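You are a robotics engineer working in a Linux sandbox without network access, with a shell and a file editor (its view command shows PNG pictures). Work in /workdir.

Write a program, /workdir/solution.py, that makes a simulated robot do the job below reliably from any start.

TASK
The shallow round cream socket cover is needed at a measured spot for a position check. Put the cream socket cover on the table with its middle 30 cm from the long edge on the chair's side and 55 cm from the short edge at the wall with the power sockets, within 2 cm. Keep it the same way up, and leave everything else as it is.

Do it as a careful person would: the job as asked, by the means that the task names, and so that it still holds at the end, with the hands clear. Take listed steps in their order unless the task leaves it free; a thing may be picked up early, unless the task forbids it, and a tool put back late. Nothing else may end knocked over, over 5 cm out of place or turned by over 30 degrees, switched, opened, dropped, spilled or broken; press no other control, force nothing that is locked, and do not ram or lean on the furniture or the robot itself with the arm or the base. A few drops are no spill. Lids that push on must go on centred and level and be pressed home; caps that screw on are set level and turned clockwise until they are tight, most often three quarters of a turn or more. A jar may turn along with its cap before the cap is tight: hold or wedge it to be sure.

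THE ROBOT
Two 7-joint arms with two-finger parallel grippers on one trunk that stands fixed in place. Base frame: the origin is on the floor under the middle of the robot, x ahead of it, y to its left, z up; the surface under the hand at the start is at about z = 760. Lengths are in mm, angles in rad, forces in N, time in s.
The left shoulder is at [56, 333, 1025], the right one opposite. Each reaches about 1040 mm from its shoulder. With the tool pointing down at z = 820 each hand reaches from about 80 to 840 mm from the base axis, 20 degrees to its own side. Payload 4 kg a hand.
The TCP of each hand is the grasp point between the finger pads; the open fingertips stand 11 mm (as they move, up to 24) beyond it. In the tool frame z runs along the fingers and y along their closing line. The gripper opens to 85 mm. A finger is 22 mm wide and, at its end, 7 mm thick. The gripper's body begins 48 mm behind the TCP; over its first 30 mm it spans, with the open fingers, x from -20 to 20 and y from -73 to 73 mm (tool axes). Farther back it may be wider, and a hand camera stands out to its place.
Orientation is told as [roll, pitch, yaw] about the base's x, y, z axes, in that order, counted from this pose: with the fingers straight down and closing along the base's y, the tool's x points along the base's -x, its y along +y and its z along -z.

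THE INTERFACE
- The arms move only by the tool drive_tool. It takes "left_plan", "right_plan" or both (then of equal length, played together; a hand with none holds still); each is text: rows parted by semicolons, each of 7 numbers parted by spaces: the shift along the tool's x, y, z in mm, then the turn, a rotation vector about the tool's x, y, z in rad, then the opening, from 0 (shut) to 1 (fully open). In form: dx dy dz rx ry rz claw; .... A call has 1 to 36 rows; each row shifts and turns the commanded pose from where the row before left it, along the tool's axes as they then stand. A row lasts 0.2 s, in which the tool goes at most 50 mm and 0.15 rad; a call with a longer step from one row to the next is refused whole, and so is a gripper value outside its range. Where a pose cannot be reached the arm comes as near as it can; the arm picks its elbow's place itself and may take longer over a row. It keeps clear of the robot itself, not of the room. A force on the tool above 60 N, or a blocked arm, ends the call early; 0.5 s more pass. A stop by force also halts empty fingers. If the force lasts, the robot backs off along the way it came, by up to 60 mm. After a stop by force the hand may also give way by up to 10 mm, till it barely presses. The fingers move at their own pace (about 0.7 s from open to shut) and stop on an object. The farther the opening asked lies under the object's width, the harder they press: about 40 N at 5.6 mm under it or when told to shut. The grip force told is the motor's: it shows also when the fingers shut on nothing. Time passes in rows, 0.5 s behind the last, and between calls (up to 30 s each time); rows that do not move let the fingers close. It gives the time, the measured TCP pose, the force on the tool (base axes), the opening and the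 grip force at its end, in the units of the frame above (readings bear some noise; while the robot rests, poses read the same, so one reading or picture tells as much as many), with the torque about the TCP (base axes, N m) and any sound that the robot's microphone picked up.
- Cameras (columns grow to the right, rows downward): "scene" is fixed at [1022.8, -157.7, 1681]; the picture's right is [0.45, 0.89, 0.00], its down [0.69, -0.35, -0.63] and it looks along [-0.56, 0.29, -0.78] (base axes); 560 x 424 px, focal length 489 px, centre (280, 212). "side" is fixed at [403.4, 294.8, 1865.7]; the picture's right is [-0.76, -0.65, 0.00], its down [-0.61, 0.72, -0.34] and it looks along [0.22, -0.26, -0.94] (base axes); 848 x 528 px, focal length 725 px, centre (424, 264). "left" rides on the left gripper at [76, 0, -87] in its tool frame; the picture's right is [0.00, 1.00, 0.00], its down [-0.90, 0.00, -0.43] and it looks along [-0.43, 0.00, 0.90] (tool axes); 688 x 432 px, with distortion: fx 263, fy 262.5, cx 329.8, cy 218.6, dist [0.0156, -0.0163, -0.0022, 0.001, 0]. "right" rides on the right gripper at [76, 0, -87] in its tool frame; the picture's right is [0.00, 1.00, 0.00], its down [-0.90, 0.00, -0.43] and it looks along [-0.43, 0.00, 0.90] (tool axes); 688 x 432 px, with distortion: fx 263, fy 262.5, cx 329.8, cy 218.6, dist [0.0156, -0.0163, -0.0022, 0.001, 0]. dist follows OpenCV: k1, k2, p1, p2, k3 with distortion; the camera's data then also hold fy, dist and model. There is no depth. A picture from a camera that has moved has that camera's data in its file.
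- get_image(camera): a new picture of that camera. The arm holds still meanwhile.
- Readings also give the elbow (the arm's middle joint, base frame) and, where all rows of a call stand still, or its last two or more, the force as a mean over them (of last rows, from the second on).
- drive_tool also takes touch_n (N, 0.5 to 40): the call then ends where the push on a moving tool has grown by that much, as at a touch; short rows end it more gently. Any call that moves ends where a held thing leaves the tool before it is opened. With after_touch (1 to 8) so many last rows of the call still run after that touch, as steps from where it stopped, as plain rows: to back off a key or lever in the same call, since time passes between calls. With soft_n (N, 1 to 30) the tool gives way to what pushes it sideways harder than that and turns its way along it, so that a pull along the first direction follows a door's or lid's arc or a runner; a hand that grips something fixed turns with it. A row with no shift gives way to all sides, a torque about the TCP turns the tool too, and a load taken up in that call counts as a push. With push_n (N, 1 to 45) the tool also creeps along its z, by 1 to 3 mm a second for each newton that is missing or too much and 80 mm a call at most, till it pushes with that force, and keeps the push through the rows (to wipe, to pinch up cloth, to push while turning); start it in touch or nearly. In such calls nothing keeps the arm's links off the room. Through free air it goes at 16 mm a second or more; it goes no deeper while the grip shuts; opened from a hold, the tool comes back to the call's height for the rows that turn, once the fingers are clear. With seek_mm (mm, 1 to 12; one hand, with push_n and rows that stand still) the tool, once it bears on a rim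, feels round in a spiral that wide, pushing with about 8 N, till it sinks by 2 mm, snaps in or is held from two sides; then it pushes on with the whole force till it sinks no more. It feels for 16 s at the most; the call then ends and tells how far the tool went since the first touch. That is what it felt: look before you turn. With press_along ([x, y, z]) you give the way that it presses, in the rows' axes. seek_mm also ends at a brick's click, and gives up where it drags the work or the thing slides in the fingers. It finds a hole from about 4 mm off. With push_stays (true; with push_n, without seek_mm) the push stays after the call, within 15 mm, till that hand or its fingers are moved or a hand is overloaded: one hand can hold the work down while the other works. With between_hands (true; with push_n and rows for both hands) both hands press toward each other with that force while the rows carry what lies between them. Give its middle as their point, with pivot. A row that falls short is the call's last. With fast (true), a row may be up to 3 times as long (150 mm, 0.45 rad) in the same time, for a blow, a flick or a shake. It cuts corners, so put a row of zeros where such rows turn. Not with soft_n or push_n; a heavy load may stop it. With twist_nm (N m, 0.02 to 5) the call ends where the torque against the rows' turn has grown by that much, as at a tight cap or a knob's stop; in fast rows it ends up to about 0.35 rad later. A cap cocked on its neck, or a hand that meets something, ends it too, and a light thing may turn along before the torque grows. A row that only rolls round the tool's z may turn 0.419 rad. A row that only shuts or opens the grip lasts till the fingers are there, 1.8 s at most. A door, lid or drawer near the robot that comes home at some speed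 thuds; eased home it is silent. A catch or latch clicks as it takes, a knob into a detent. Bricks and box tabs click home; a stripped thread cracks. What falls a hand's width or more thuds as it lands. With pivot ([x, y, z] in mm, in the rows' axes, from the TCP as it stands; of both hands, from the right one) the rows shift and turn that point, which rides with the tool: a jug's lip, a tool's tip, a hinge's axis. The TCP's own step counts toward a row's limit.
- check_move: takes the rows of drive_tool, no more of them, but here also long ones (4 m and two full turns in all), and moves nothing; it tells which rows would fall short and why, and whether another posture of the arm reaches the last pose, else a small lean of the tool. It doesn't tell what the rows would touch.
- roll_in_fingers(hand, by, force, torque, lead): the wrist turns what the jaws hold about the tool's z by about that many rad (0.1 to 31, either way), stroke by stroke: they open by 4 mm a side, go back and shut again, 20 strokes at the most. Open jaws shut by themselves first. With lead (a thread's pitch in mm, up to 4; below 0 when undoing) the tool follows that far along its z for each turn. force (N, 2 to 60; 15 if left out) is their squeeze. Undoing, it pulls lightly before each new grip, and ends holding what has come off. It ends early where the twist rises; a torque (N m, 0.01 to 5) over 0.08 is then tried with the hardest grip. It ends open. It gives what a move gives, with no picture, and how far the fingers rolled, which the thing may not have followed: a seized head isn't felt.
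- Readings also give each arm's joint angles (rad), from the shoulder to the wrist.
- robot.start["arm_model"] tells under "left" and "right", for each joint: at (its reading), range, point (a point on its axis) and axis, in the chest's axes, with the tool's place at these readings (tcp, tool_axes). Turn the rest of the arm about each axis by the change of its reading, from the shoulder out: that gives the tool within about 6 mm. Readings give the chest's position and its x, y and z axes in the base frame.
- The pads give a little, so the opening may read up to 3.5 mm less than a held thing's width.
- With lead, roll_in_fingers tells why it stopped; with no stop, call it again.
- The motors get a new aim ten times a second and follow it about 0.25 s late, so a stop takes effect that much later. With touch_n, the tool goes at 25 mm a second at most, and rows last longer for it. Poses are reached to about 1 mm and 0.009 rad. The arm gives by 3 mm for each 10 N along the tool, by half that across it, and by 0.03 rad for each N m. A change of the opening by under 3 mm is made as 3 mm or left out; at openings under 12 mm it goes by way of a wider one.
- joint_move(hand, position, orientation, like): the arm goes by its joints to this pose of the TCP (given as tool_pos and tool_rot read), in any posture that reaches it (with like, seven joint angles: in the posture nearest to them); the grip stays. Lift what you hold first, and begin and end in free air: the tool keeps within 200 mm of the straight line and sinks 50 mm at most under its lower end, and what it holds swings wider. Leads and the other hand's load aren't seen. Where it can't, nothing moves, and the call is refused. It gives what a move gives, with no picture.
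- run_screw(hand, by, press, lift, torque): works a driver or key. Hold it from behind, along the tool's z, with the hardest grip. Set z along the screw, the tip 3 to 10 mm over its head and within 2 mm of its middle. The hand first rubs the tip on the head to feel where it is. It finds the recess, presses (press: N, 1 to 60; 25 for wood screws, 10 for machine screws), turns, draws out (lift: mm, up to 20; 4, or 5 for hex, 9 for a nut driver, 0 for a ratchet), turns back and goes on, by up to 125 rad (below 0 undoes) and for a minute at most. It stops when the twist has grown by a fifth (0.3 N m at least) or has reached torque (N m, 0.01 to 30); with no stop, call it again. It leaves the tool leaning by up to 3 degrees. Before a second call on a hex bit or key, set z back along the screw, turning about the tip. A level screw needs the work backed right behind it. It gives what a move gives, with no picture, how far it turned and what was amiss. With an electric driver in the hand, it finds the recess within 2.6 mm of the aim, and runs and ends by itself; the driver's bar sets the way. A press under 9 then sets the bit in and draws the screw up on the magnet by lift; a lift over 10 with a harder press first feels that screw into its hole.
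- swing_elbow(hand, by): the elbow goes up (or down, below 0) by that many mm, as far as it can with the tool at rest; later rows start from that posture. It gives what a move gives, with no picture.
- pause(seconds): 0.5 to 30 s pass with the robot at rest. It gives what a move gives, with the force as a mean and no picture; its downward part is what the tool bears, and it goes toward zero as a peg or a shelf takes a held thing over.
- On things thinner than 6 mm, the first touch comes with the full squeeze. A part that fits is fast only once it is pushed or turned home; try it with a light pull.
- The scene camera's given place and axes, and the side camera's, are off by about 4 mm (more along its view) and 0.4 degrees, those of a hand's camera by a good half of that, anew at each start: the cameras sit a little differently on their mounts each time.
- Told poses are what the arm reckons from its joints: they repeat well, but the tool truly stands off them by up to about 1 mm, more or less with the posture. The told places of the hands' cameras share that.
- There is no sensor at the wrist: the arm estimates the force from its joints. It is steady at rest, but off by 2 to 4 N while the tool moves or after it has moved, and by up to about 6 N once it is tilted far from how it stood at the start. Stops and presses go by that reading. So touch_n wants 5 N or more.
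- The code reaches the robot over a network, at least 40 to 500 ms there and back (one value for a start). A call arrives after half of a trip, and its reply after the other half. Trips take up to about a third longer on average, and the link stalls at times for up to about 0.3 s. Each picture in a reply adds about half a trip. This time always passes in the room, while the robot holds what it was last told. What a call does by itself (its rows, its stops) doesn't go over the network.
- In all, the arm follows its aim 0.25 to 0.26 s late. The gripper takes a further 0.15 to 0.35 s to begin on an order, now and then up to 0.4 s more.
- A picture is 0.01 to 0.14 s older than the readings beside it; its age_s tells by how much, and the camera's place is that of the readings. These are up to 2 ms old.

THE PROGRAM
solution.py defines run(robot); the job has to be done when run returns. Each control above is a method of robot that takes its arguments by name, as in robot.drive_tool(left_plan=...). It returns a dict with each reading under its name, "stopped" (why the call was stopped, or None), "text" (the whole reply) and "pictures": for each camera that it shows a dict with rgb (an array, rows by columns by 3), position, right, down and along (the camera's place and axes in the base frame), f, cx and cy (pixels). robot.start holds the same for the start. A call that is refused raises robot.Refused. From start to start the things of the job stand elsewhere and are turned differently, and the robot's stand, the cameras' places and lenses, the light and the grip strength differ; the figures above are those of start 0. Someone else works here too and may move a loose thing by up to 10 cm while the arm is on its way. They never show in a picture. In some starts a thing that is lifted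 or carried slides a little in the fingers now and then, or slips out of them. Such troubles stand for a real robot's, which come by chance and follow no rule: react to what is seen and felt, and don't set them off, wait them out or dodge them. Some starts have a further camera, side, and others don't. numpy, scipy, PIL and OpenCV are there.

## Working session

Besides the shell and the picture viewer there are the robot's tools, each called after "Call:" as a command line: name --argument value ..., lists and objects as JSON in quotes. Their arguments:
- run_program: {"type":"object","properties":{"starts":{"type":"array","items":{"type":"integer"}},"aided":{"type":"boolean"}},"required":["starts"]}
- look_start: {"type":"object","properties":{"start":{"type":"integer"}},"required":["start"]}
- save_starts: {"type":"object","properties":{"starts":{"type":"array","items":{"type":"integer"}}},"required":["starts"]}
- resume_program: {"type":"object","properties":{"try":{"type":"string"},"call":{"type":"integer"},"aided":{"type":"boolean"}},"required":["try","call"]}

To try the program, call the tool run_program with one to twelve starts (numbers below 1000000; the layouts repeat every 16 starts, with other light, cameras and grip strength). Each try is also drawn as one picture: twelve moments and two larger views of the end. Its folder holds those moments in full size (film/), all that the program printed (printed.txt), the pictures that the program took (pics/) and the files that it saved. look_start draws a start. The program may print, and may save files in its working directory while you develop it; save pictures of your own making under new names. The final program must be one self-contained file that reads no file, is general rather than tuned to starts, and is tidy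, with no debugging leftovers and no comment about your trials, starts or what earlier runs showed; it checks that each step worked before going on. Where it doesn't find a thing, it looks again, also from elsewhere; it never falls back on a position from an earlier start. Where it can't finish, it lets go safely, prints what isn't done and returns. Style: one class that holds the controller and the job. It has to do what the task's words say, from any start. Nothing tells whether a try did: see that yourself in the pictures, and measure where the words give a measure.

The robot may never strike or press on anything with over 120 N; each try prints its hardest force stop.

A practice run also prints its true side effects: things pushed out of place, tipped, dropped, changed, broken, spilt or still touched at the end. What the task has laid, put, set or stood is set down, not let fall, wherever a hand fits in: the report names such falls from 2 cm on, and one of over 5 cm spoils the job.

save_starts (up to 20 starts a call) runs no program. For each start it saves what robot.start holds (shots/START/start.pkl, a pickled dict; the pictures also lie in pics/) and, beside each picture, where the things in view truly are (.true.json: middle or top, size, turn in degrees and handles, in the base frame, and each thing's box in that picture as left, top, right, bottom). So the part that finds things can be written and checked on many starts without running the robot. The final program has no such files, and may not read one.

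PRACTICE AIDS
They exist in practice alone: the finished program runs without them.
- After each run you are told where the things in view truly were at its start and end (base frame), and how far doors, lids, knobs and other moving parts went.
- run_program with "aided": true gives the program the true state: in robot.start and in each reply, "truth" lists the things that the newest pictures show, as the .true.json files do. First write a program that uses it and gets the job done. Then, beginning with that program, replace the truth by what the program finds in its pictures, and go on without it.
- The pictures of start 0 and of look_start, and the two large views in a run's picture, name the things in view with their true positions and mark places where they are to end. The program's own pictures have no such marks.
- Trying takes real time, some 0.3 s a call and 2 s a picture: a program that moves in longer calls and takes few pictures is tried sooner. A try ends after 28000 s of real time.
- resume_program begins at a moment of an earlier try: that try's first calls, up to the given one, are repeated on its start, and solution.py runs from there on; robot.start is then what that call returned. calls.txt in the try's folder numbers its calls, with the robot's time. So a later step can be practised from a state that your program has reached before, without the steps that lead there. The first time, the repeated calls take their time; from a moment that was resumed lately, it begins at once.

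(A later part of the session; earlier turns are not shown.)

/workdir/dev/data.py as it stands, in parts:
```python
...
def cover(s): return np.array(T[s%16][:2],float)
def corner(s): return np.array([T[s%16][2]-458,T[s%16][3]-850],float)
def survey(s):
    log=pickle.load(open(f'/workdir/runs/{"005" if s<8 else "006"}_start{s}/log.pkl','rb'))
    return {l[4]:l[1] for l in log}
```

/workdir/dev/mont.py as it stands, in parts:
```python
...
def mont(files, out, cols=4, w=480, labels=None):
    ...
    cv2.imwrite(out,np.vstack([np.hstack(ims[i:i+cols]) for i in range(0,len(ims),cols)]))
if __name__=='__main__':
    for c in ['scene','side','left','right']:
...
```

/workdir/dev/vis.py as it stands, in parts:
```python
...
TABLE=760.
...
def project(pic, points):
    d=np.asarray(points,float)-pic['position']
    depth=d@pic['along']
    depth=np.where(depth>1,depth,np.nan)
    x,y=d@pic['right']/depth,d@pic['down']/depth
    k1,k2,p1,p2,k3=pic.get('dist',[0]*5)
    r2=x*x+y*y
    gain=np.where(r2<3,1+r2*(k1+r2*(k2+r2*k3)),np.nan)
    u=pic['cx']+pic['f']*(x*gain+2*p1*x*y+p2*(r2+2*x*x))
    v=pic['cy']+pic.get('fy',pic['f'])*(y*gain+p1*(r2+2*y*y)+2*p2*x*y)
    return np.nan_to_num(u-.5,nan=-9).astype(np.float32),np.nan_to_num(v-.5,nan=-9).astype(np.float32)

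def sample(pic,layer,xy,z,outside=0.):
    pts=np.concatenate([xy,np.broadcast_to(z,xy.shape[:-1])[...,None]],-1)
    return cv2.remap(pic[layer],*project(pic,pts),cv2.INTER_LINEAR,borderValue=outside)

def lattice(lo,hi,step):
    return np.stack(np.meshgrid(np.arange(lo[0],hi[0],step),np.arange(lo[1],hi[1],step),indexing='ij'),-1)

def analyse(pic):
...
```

View /workdir/dev/o.png

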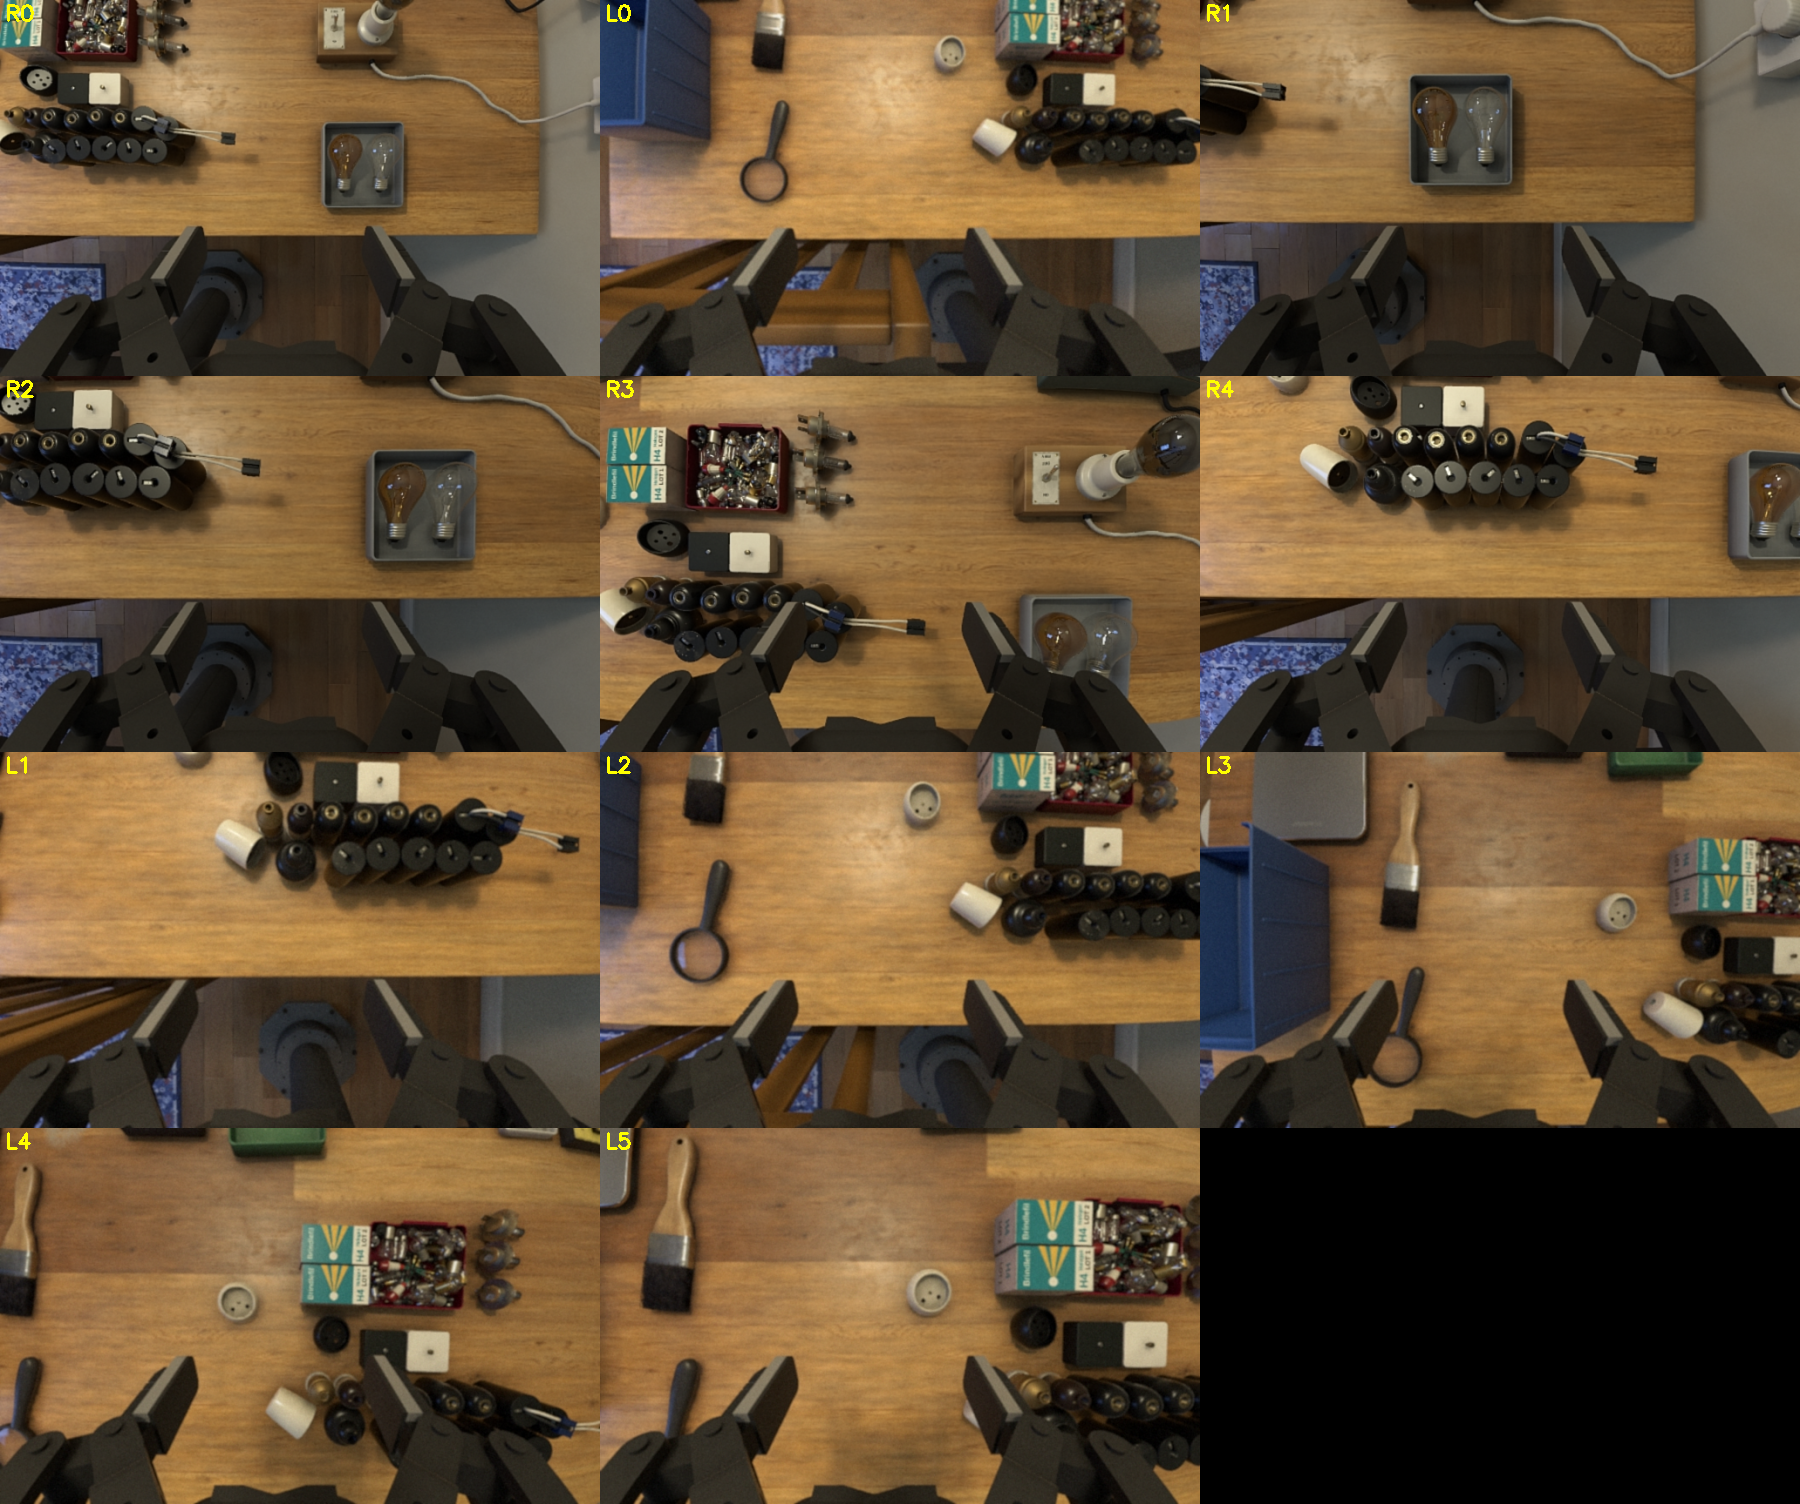

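View /workdir/start0/pics/000_scene.png

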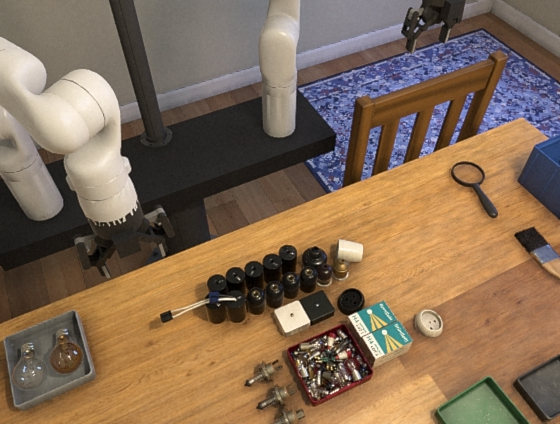

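```bash
cd /workdir/dev && cat > t3.py <<'E'
from vis import *; from data import *
def tint(pic):
    rgb=pic['rgb'].astype(np.float32); t=rgb[...,0]-rgb[...,2]
    pic['tint']=t/np.median(t[pic['wood']>0]); return pic
def edge_points(pic,axis):
    """points where the wood begins, going along +axis"""
    eye=pic['position']; h=eye[2]-TABLE
    grid=lattice(eye[:2]-1.25*h,eye[:2]+1.25*h,1.)
    t,w=sample(pic,'tint',grid,TABLE,np.nan),sample(pic,'wood',grid,TABLE)
    if axis: grid,t,w=grid.transpose(1,0,2),t.T,w.T
    step=np.nan_to_num(ndimage.gaussian_filter(t,2,order=(1,0)))*5
    inside=np.roll(ndimage.uniform_filter1d(w,20,axis=0),-16,0)
    peak=(step>.15)&(step==ndimage.maximum_filter1d(step,21,axis=0))&(inside>.9)
    peak[:,np.arange(peak.shape[1])%4>0]=False
    return grid[peak]
def fit_line(pts,axis,turns):
    best=0
    for a in turns:
        n=np.array([np.cos(a+axis*np.pi/2),np.sin(a+axis*np.pi/2)])
        d=np.sort(pts@n); c=np.searchsorted(d,d+5)-np.arange(len(d))
        if c.max()>best: best=c.max(); N=n; D=d[c.argmax()]+2.5
    on=pts[np.abs(pts@N-D)<4]
    return on
if __name__=='__main__':
  np.set_printoptions(precision=1,suppress=True,linewidth=170)
  for s in range(16):
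    d=survey(s); c=corner(s); out=[]
    for k,axis in (('R0',0),('R1',0),('R2',0),('R4',0),('L0',0),('L1',0),('R0',1),('R1',1)):
        p=tint(analyse(d[k])); pts=edge_points(p,axis); on=fit_line(pts,axis,np.radians(np.arange(-12,12.1,.25)))
        sl=np.polyfit(on[:,1-axis],on[:,axis],1)[0]
        out.append(f'{k}{"xy"[axis]} {np.mean(on[:,axis])-c[axis]:5.1f} {np.degrees(sl):4.1f} n{len(on):3d}')
    print(s,' | '.join(out))
E
time python3 t3.py
```

```text
0 R0x   0.6 -0.1 n162 | R1x   0.2 -0.0 n113 | R2x   0.4 -0.0 n161 | R4x   0.9 -0.0 n156 | L0x  -0.4 -0.1 n191 | L1x  -0.8 -0.1 n155 | R0y   7.2 -0.1 n126 | R1y   5.3 -0.0 n 90
1 R0x  -4.1 -0.1 n220 | R1x  -3.1 -0.1 n172 | R2x  -3.3 -0.1 n213 | R4x  -3.9 -0.0 n209 | L0x  -2.9 -0.2 n212 | L1x  -3.0 -0.2 n200 | R0y  -0.5  0.3 n104 | R1y   0.4  0.2 n 78
2 R0x   2.0 -0.1 n232 | R1x   0.6 -0.0 n183 | R2x   1.1 -0.1 n208 | R4x   0.4 -0.1 n204 | L0x  -2.2 -0.1 n211 | L1x  -1.2 -0.2 n200 | R0y   2.4 -0.4 n104 | R1y   2.5 -0.3 n 78
3 R0x  -7.6  0.0 n198 | R1x  -7.1  0.1 n141 | R2x  -6.6 -0.0 n183 | R4x  -6.6 -0.0 n182 | L0x  -2.7  0.1 n202 | L1x  -2.4  0.1 n176 | R0y  -4.8  0.2 n119 | R1y  -3.5  0.1 n 92
4 R0x  -2.1 -0.1 n213 | R1x  -1.3 -0.1 n172 | R2x  -1.8 -0.1 n213 | R4x  -1.9 -0.0 n211 | L0x  -1.2  0.2 n216 | L1x  -1.0  0.2 n205 | R0y   4.4  0.3 n105 | R1y   5.9  0.3 n 77
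5 R0x  -4.2  0.0 n184 | R1x  -4.2  0.1 n124 | R2x  -4.5  0.1 n168 | R4x  -4.5  0.0 n165 | L0x   2.2  0.1 n181 | L1x   1.6  0.2 n150 | R0y   1.4 -0.2 n129 | R1y   1.4 -0.2 n105
6 R0x  -1.4  0.1 n207 | R1x  -1.1  0.1 n159 | R2x  -1.3  0.1 n214 | R4x  -1.2  0.2 n208 | L0x  -1.7  0.1 n210 | L1x  -1.1  0.1 n200 | R0y   2.1 -0.2 n105 | R1y   3.4 -0.1 n 75
7 R0x  -1.4 -0.1 n175 | R1x  -1.2 -0.1 n118 | R2x  -0.9 -0.1 n160 | R4x  -1.0 -0.1 n160 | L0x  -1.1 -0.2 n193 | L1x  -1.7 -0.3 n162 | R0y   6.1  0.1 n128 | R1y   4.7  0.0 n102
8 R0x  -0.0 -0.2 n165 | R1x   0.2 -0.2 n112 | R2x   0.1 -0.2 n151 | R4x  -0.0 -0.2 n153 | L0x  -1.6 -0.0 n181 | L1x  -1.1  0.0 n154 | R0y  -4.2  0.0 n127 | R1y  -3.2  0.0 n 99
9 R0x   0.6  0.1 n231 | R1x  -0.0  0.1 n184 | R2x   0.3  0.1 n210 | R4x   0.8  0.1 n204 | L0x  -1.1  0.1 n210 | L1x  -2.0  0.0 n195 | R0y   2.9 -0.3 n105 | R1y   2.0 -0.2 n 78
10 R0x   0.7 -0.1 n219 | R1x  -0.3 -0.2 n171 | R2x  -0.4 -0.1 n210 | R4x  -0.3 -0.2 n206 | L0x   0.8 -0.0 n210 | L1x   0.7 -0.1 n200 | R0y   3.8 -0.0 n103 | R1y   4.1  0.2 n 75
11 R0x   1.2  0.2 n170 | R1x   1.5  0.2 n114 | R2x   1.1  0.1 n156 | R4x   1.1  0.2 n157 | L0x  -0.8  0.2 n180 | L1x  -0.9  0.2 n157 | R0y   2.1  0.1 n126 | R1y   2.4  0.1 n100
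12 R0x  -1.2  0.1 n221 | R1x  -1.5  0.1 n173 | R2x  -1.3  0.1 n213 | R4x  -1.1  0.1 n213 | L0x  -2.9  0.1 n221 | L1x  -3.2  0.0 n207 | R0y  -0.7  0.0 n104 | R1y  -0.4 -0.0 n 77
13 R0x  -4.4  0.3 n185 | R1x  -3.7  0.2 n126 | R2x  -4.0  0.3 n167 | R4x  -3.8  0.3 n165 | L0x  -4.3  0.0 n184 | L1x  -3.6  0.0 n159 | R0y   1.8 -0.1 n130 | R1y   1.3 -0.1 n105
14 R0x  -0.6 -0.0 n202 | R1x  -0.5 -0.0 n146 | R2x  -0.7  0.0 n177 | R4x  -1.1 -0.0 n176 | L0x  -3.6  0.0 n192 | L1x  -3.2  0.0 n170 | R0y   2.3  0.0 n118 | R1y   2.3 -0.0 n 91
15 R0x  -0.5  0.1 n166 | R1x  -1.0  0.2 n114 | R2x  -1.0  0.1 n163 | R4x  -1.6  0.0 n159 | L0x  -3.4  0.3 n192 | L1x  -3.3  0.3 n157 | R0y  -4.4 -0.1 n127 | R1y  -2.5 -0.0 n 87
real	0m12.660s
user	0m11.186s
sys	0m2.042s
```

```bash
cd /workdir/dev && cat > t4.py <<'E'
from vis import *; from data import *; from mont import mont
import sys,time
CELL=5.; LEVELS=np.arange(0,91,6.)
def relief(pics,lo,hi,cov):
    grid=lattice(lo,hi,CELL)
    carved=np.zeros((len(LEVELS),*grid.shape[:2]),bool); seen=np.zeros(carved.shape,int)
    for pic in pics:
        wood=pic['wood'].copy()
        a=np.linspace(0,2*np.pi,24); ring=np.array([(cov[0]+36*np.cos(t),cov[1]+36*np.sin(t),TABLE+z) for t in a for z in (0,28)])
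        uv=np.stack(project(pic,ring),-1)
        if (uv!=-9).all(): cv2.fillConvexPoly(wood,cv2.convexHull(uv.astype(np.int32)),1)
        wood=cv2.erode(wood,np.ones((5,5),np.uint8))
        vote=np.where(wood>0,1.,-1.).astype(np.float32); vote[255:][vote[255:]<0]=0
        pic['vote']=vote
        for i,z in enumerate(LEVELS):
            v=sample(pic,'vote',grid,TABLE+z); carved[i]|=v>.5; seen[i]+=v<-.5
    solid=~carved&(seen>=2); solid[0]=~carved[0]
    return grid,(solid*(LEVELS+6)[:,None,None]).max(0)
if __name__=='__main__':
  ims=[]
  for s in map(int,sys.argv[1:]):
    d={k:analyse(p) for k,p in survey(s).items()}; c=corner(s)
    t=time.time()
    g,H=relief(d.values(),c+(-50,0),c+(550,1400),cover(s)); print(time.time()-t)
    im=cv2.applyColorMap((H[::-1,::-1]*2.6).astype(np.uint8),cv2.COLORMAP_JET)
    ims.append(cv2.resize(im,None,fx=3,fy=3,interpolation=cv2.INTER_NEAREST))
  mont(ims,'o.png',cols=2,w=840,labels=sys.argv[1:])
E
python3 t4.py 0 1 2 3 4 5 6 7
```

```text
0.17432522773742676
0.15854358673095703
0.15645766258239746
0.15469813346862793
0.15937328338623047
0.1596226692199707
0.1609504222869873
0.15987420082092285
```

View /workdir/dev/o.png

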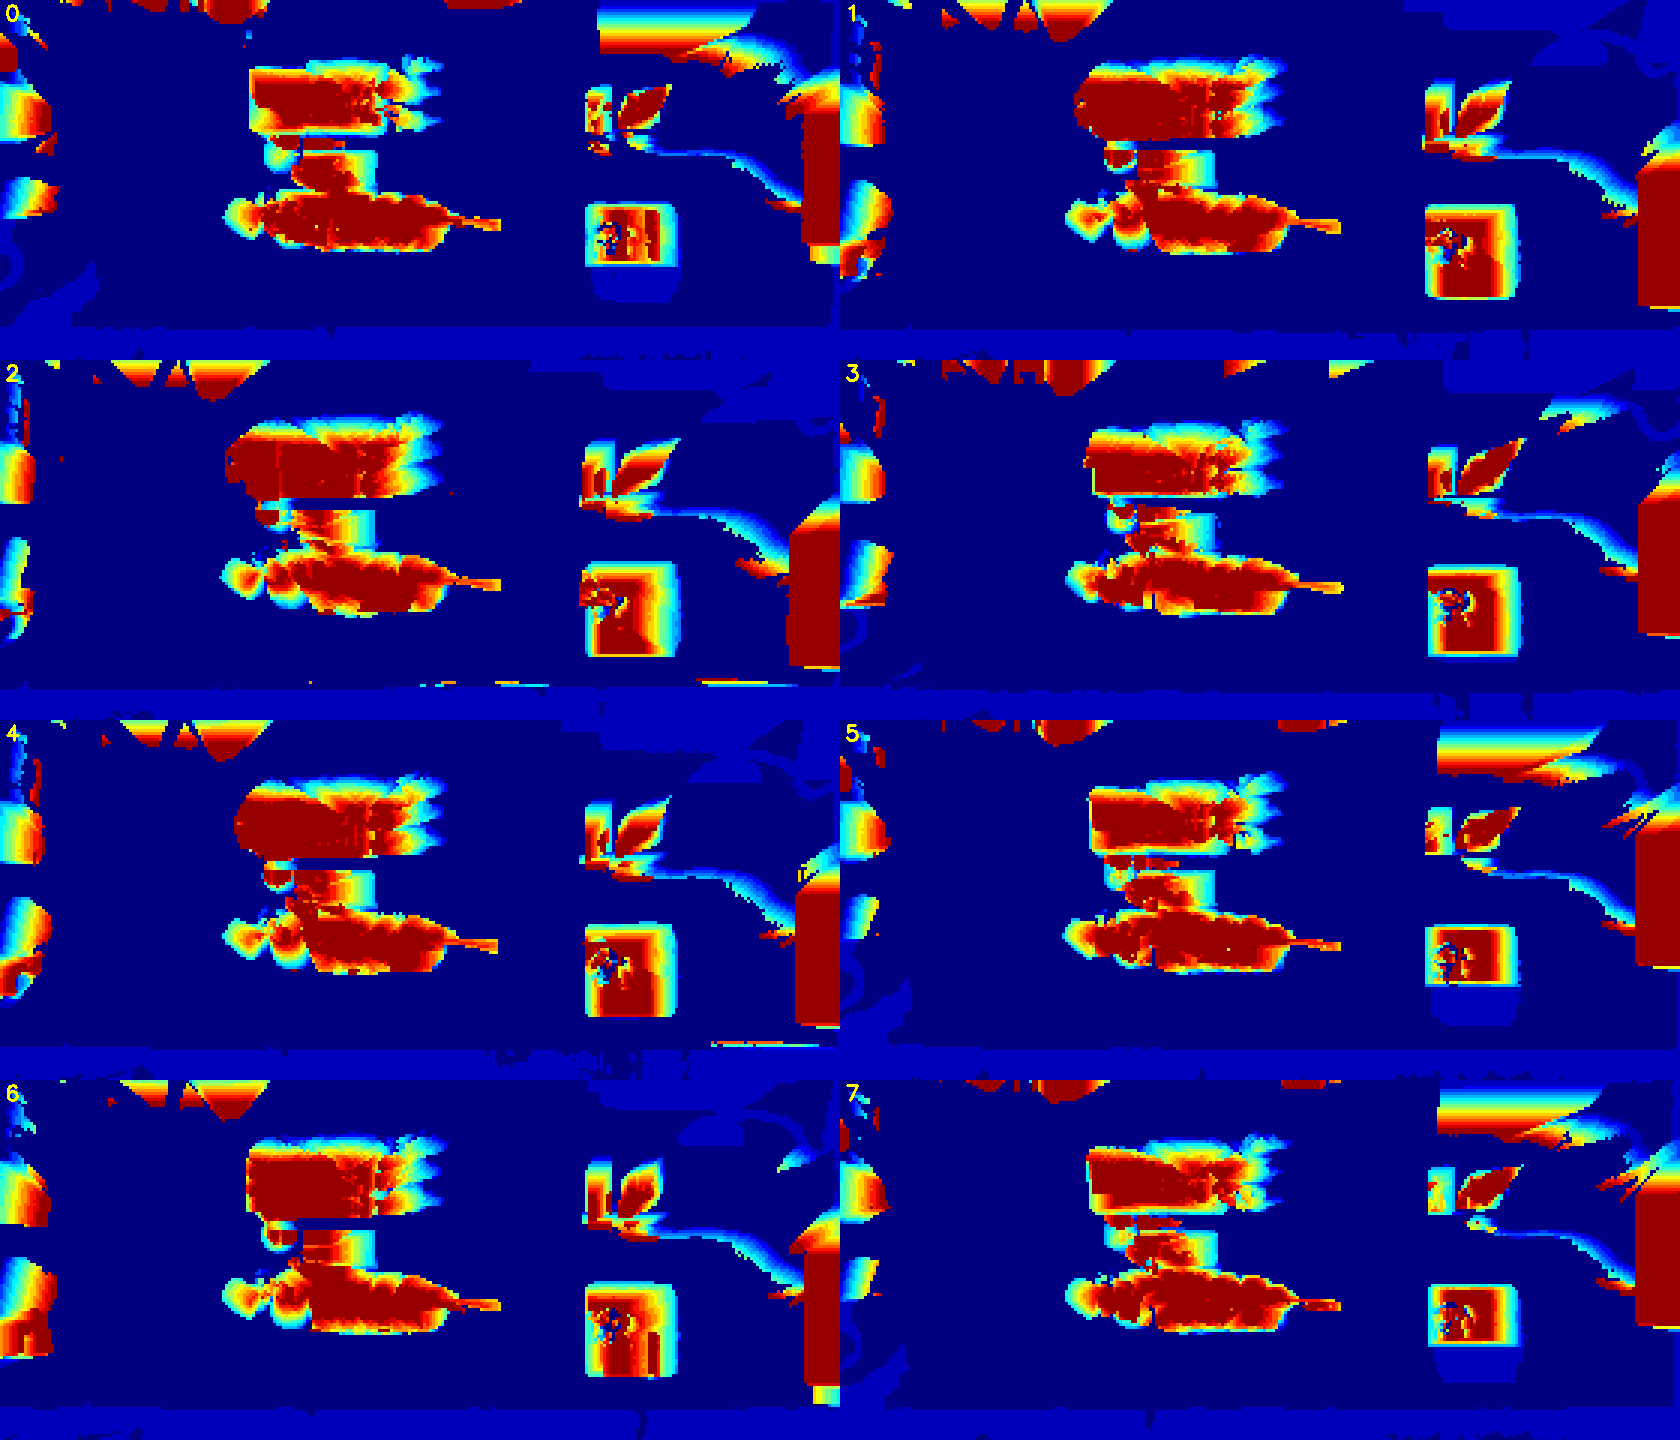

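```bash
cd /workdir && python3 -c "
import pickle,numpy as np
s=pickle.load(open('shots/0/start.pkl','rb'))
print([k for k in s])
for h in ('left','right'):
    m=s['arm_model'][h]
    for k,v in m.items(): print(h,k,np.round(v,2).tolist() if not isinstance(v,str) else v)
print(s['pictures']['left'].keys(), type(s['pictures']['left']['position']))
"; head -c 2500 runs/004_start0/printed.txt
```

```text
['stopped', 'text', 'clock', 'left_tool_pos', 'left_tool_rot', 'left_wrist_force', 'left_torque', 'left_gripper_width', 'left_grip_force', 'left_joint angles', 'left_elbow', 'right_tool_pos', 'right_tool_rot', 'right_wrist_force', 'right_torque', 'right_gripper_width', 'right_grip_force', 'right_joint angles', 'right_elbow', 'chest position', 'chest axes', 'pictures', 'arm_model']
left at [-0.94, 0.1, -0.09, 1.69, 0.01, 1.35, -2.29]
left range [[-3.05, 3.05], [-2.2, 2.2], [-3.05, 3.05], [0.03, 2.53], [-3.05, 3.05], [-2.04, 2.04], [-3.05, 3.05]]
left point [[60.0, 330.0, -128.4], [55.6, 333.2, 0.0], [62.7, 353.7, 209.4], [79.6, 366.3, 418.8], [218.3, 515.2, 373.2], [286.5, 592.9, 350.0], [286.7, 592.8, 182.6]]
left axis [[0.0, 0.0, -1.0], [-0.81, 0.59, 0.0], [0.06, 0.08, 1.0], [-0.75, 0.66, -0.01], [0.64, 0.73, -0.22], [-0.75, 0.66, -0.0], [0.0, -0.0, -1.0]]
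0.9 left [ 287.  593. 1080.] -> [286.7, 592.2, 1080.4] 85.2 0.0 [-0.1, -0.8, 2.1] [-0.941, 0.091, -0.087, 1.653, 0.007, 1.398, -2.29] [78.0, 363.1, 1443.9] None None
6.5 left [ 520  350 1080] -> [519.7, 350.5, 1078.8] 85.2 0.1 [1.1, -0.5, 0.9] [-0.852, 0.133, -0.878, 1.756, 0.129, 0.871, -0.061] [88.1, 373.1, 1443.0] None None
7.9 right [ 515. -172. 1080.] -> [514.8, -171.9, 1080.6] 85.2 0.0 [0.0, -1.6, 1.3] [-0.073, 0.499, -0.716, 1.208, 0.319, 1.545, 2.553] [256.9, -351.0, 1396.0] None None
13.5 right [ 520 -350 1080] -> [521.0, -349.9, 1079.4] 85.2 0.2 [-1.3, -0.9, 2.1] [-0.199, 0.072, -0.141, 1.772, -0.023, 0.864, 0.065] [88.0, -340.9, 1444.9] None None
  look R0 [([762.0, 316.0, 775.0], 0)]
  look L0 [([762.0, 316.0, 775.0], 0)]
17.0 right [ 430. -530.  990.] -> [431.4, -530.0, 991.3] 85.2 0.0 [-2.2, 0.2, 2.1] [-0.606, 0.115, 0.101, 2.032, -0.452, 0.707, 1.009] [97.1, -362.0, 1443.2] None None
  look R1 [([762.0, 316.0, 775.0], 0)]
19.7 right [ 430. -280.  990.] -> [428.6, -279.3, 989.4] 85.2 0.1 [-0.8, -0.8, 0.8] [-0.175, -0.033, -0.368, 2.192, 0.138, 0.559, -0.295] [43.0, -333.0, 1445.0] None None
  look R2 [([762.0, 316.0, 775.0], 0)]
22.7 right [ 630. -180.  990.] -> [628.9, -180.4, 989.7] 85.2 0.0 [-0.7, 0.1, 2.4] [0.098, 0.466, -0.34, 1.571, 0.449, 0.757, -0.642] [246.9, -317.1, 1402.0] None None
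  look R3 []
25.9 right [430. -30. 990.] -> [429.2, -30.0, 990.4] 85.2 0.2 [-2.2, -0.6, 2.2] [0.639, 0.29, -0.328, 1.827, 0.6, 0.857, -1.299] [157.9, -263.9, 1429.2] None None
  look R4 []
29.5 right [ 520 -350 1080] -> [520.9, -348.8, 1080.1] 85.2 0.0 [-0.4, 0.5, 2.3] [-0.094, 0.066, -0.038, 1.775, -0.024, 0.864, 0.073] [86.9, -337.9, 1445.2] None None
  look R5 [([762.0, 316.0, 775.0], 0)]
32.1 left [430. 120. 990.] -> [429.6, 119.5, 989.1] 85.2 0.0 [1.3, -0.5, 3.2] [0.168, 0.18, -0.637, 2.005, 0.618, 0.763, -1.182] [130.9, 324.9, 1438.9] None None
  look L1 []
34.4 left [ 480.  290. 1010.] -> [480.4, 291.2, 1010.1] 85.2 0.1 [0.5, -2.6, 0.5] [-0.328, 0.065, -0.478, 2.026, 0.152, 0.632, -0.246] [80.9, 344.1, 1444.9] None None
  look L2 []
37.6 left [ 660.  470. 1010.] -> [659.1, 469.0, 1009.3] 85.2 0.1 [-0.8, -1.6, 0.7] [-0.564, 0.522, -0.443, 1.431, 0.173, 0.806, 0.127] [231.9, 446.0, 1391.0] None None
  look L3 [([762.0, 316.0, 775.0], 0)]
40.9 left [690. 220. 990.] -> [690.8, 222.0, 990.9] 85.2 0.1 [1.7, -0.8, 1.9] [0.031, 0.569, -0.298, 1.384, 0.367, 0.812, -0.452] [285.0, 328.9, 1380.0] None None
  look L4 [([762.0, 316.0, 775.0], 0)]
44.3 left [7Traceback (most recent call last):
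  File "<string>", line 7, in <module>
    for k,v in m.items(): print(h,k,np.round(v,2).tolist() if not isinstance(v,str) else v)
                                    ~~~~~~~~^^^^^
    return _wrapfunc(a, 'round', decimals=decimals, out=out)
    return _wrapit(obj, method, *args, **kwds)
    result = getattr(arr, method)(*args, **kwds)
numpy._core._exceptions._UFuncOutputCastingError: Cannot cast ufunc 'multiply' output from dtype('float64') to dtype('bool') with casting rule 'same_kind'
```

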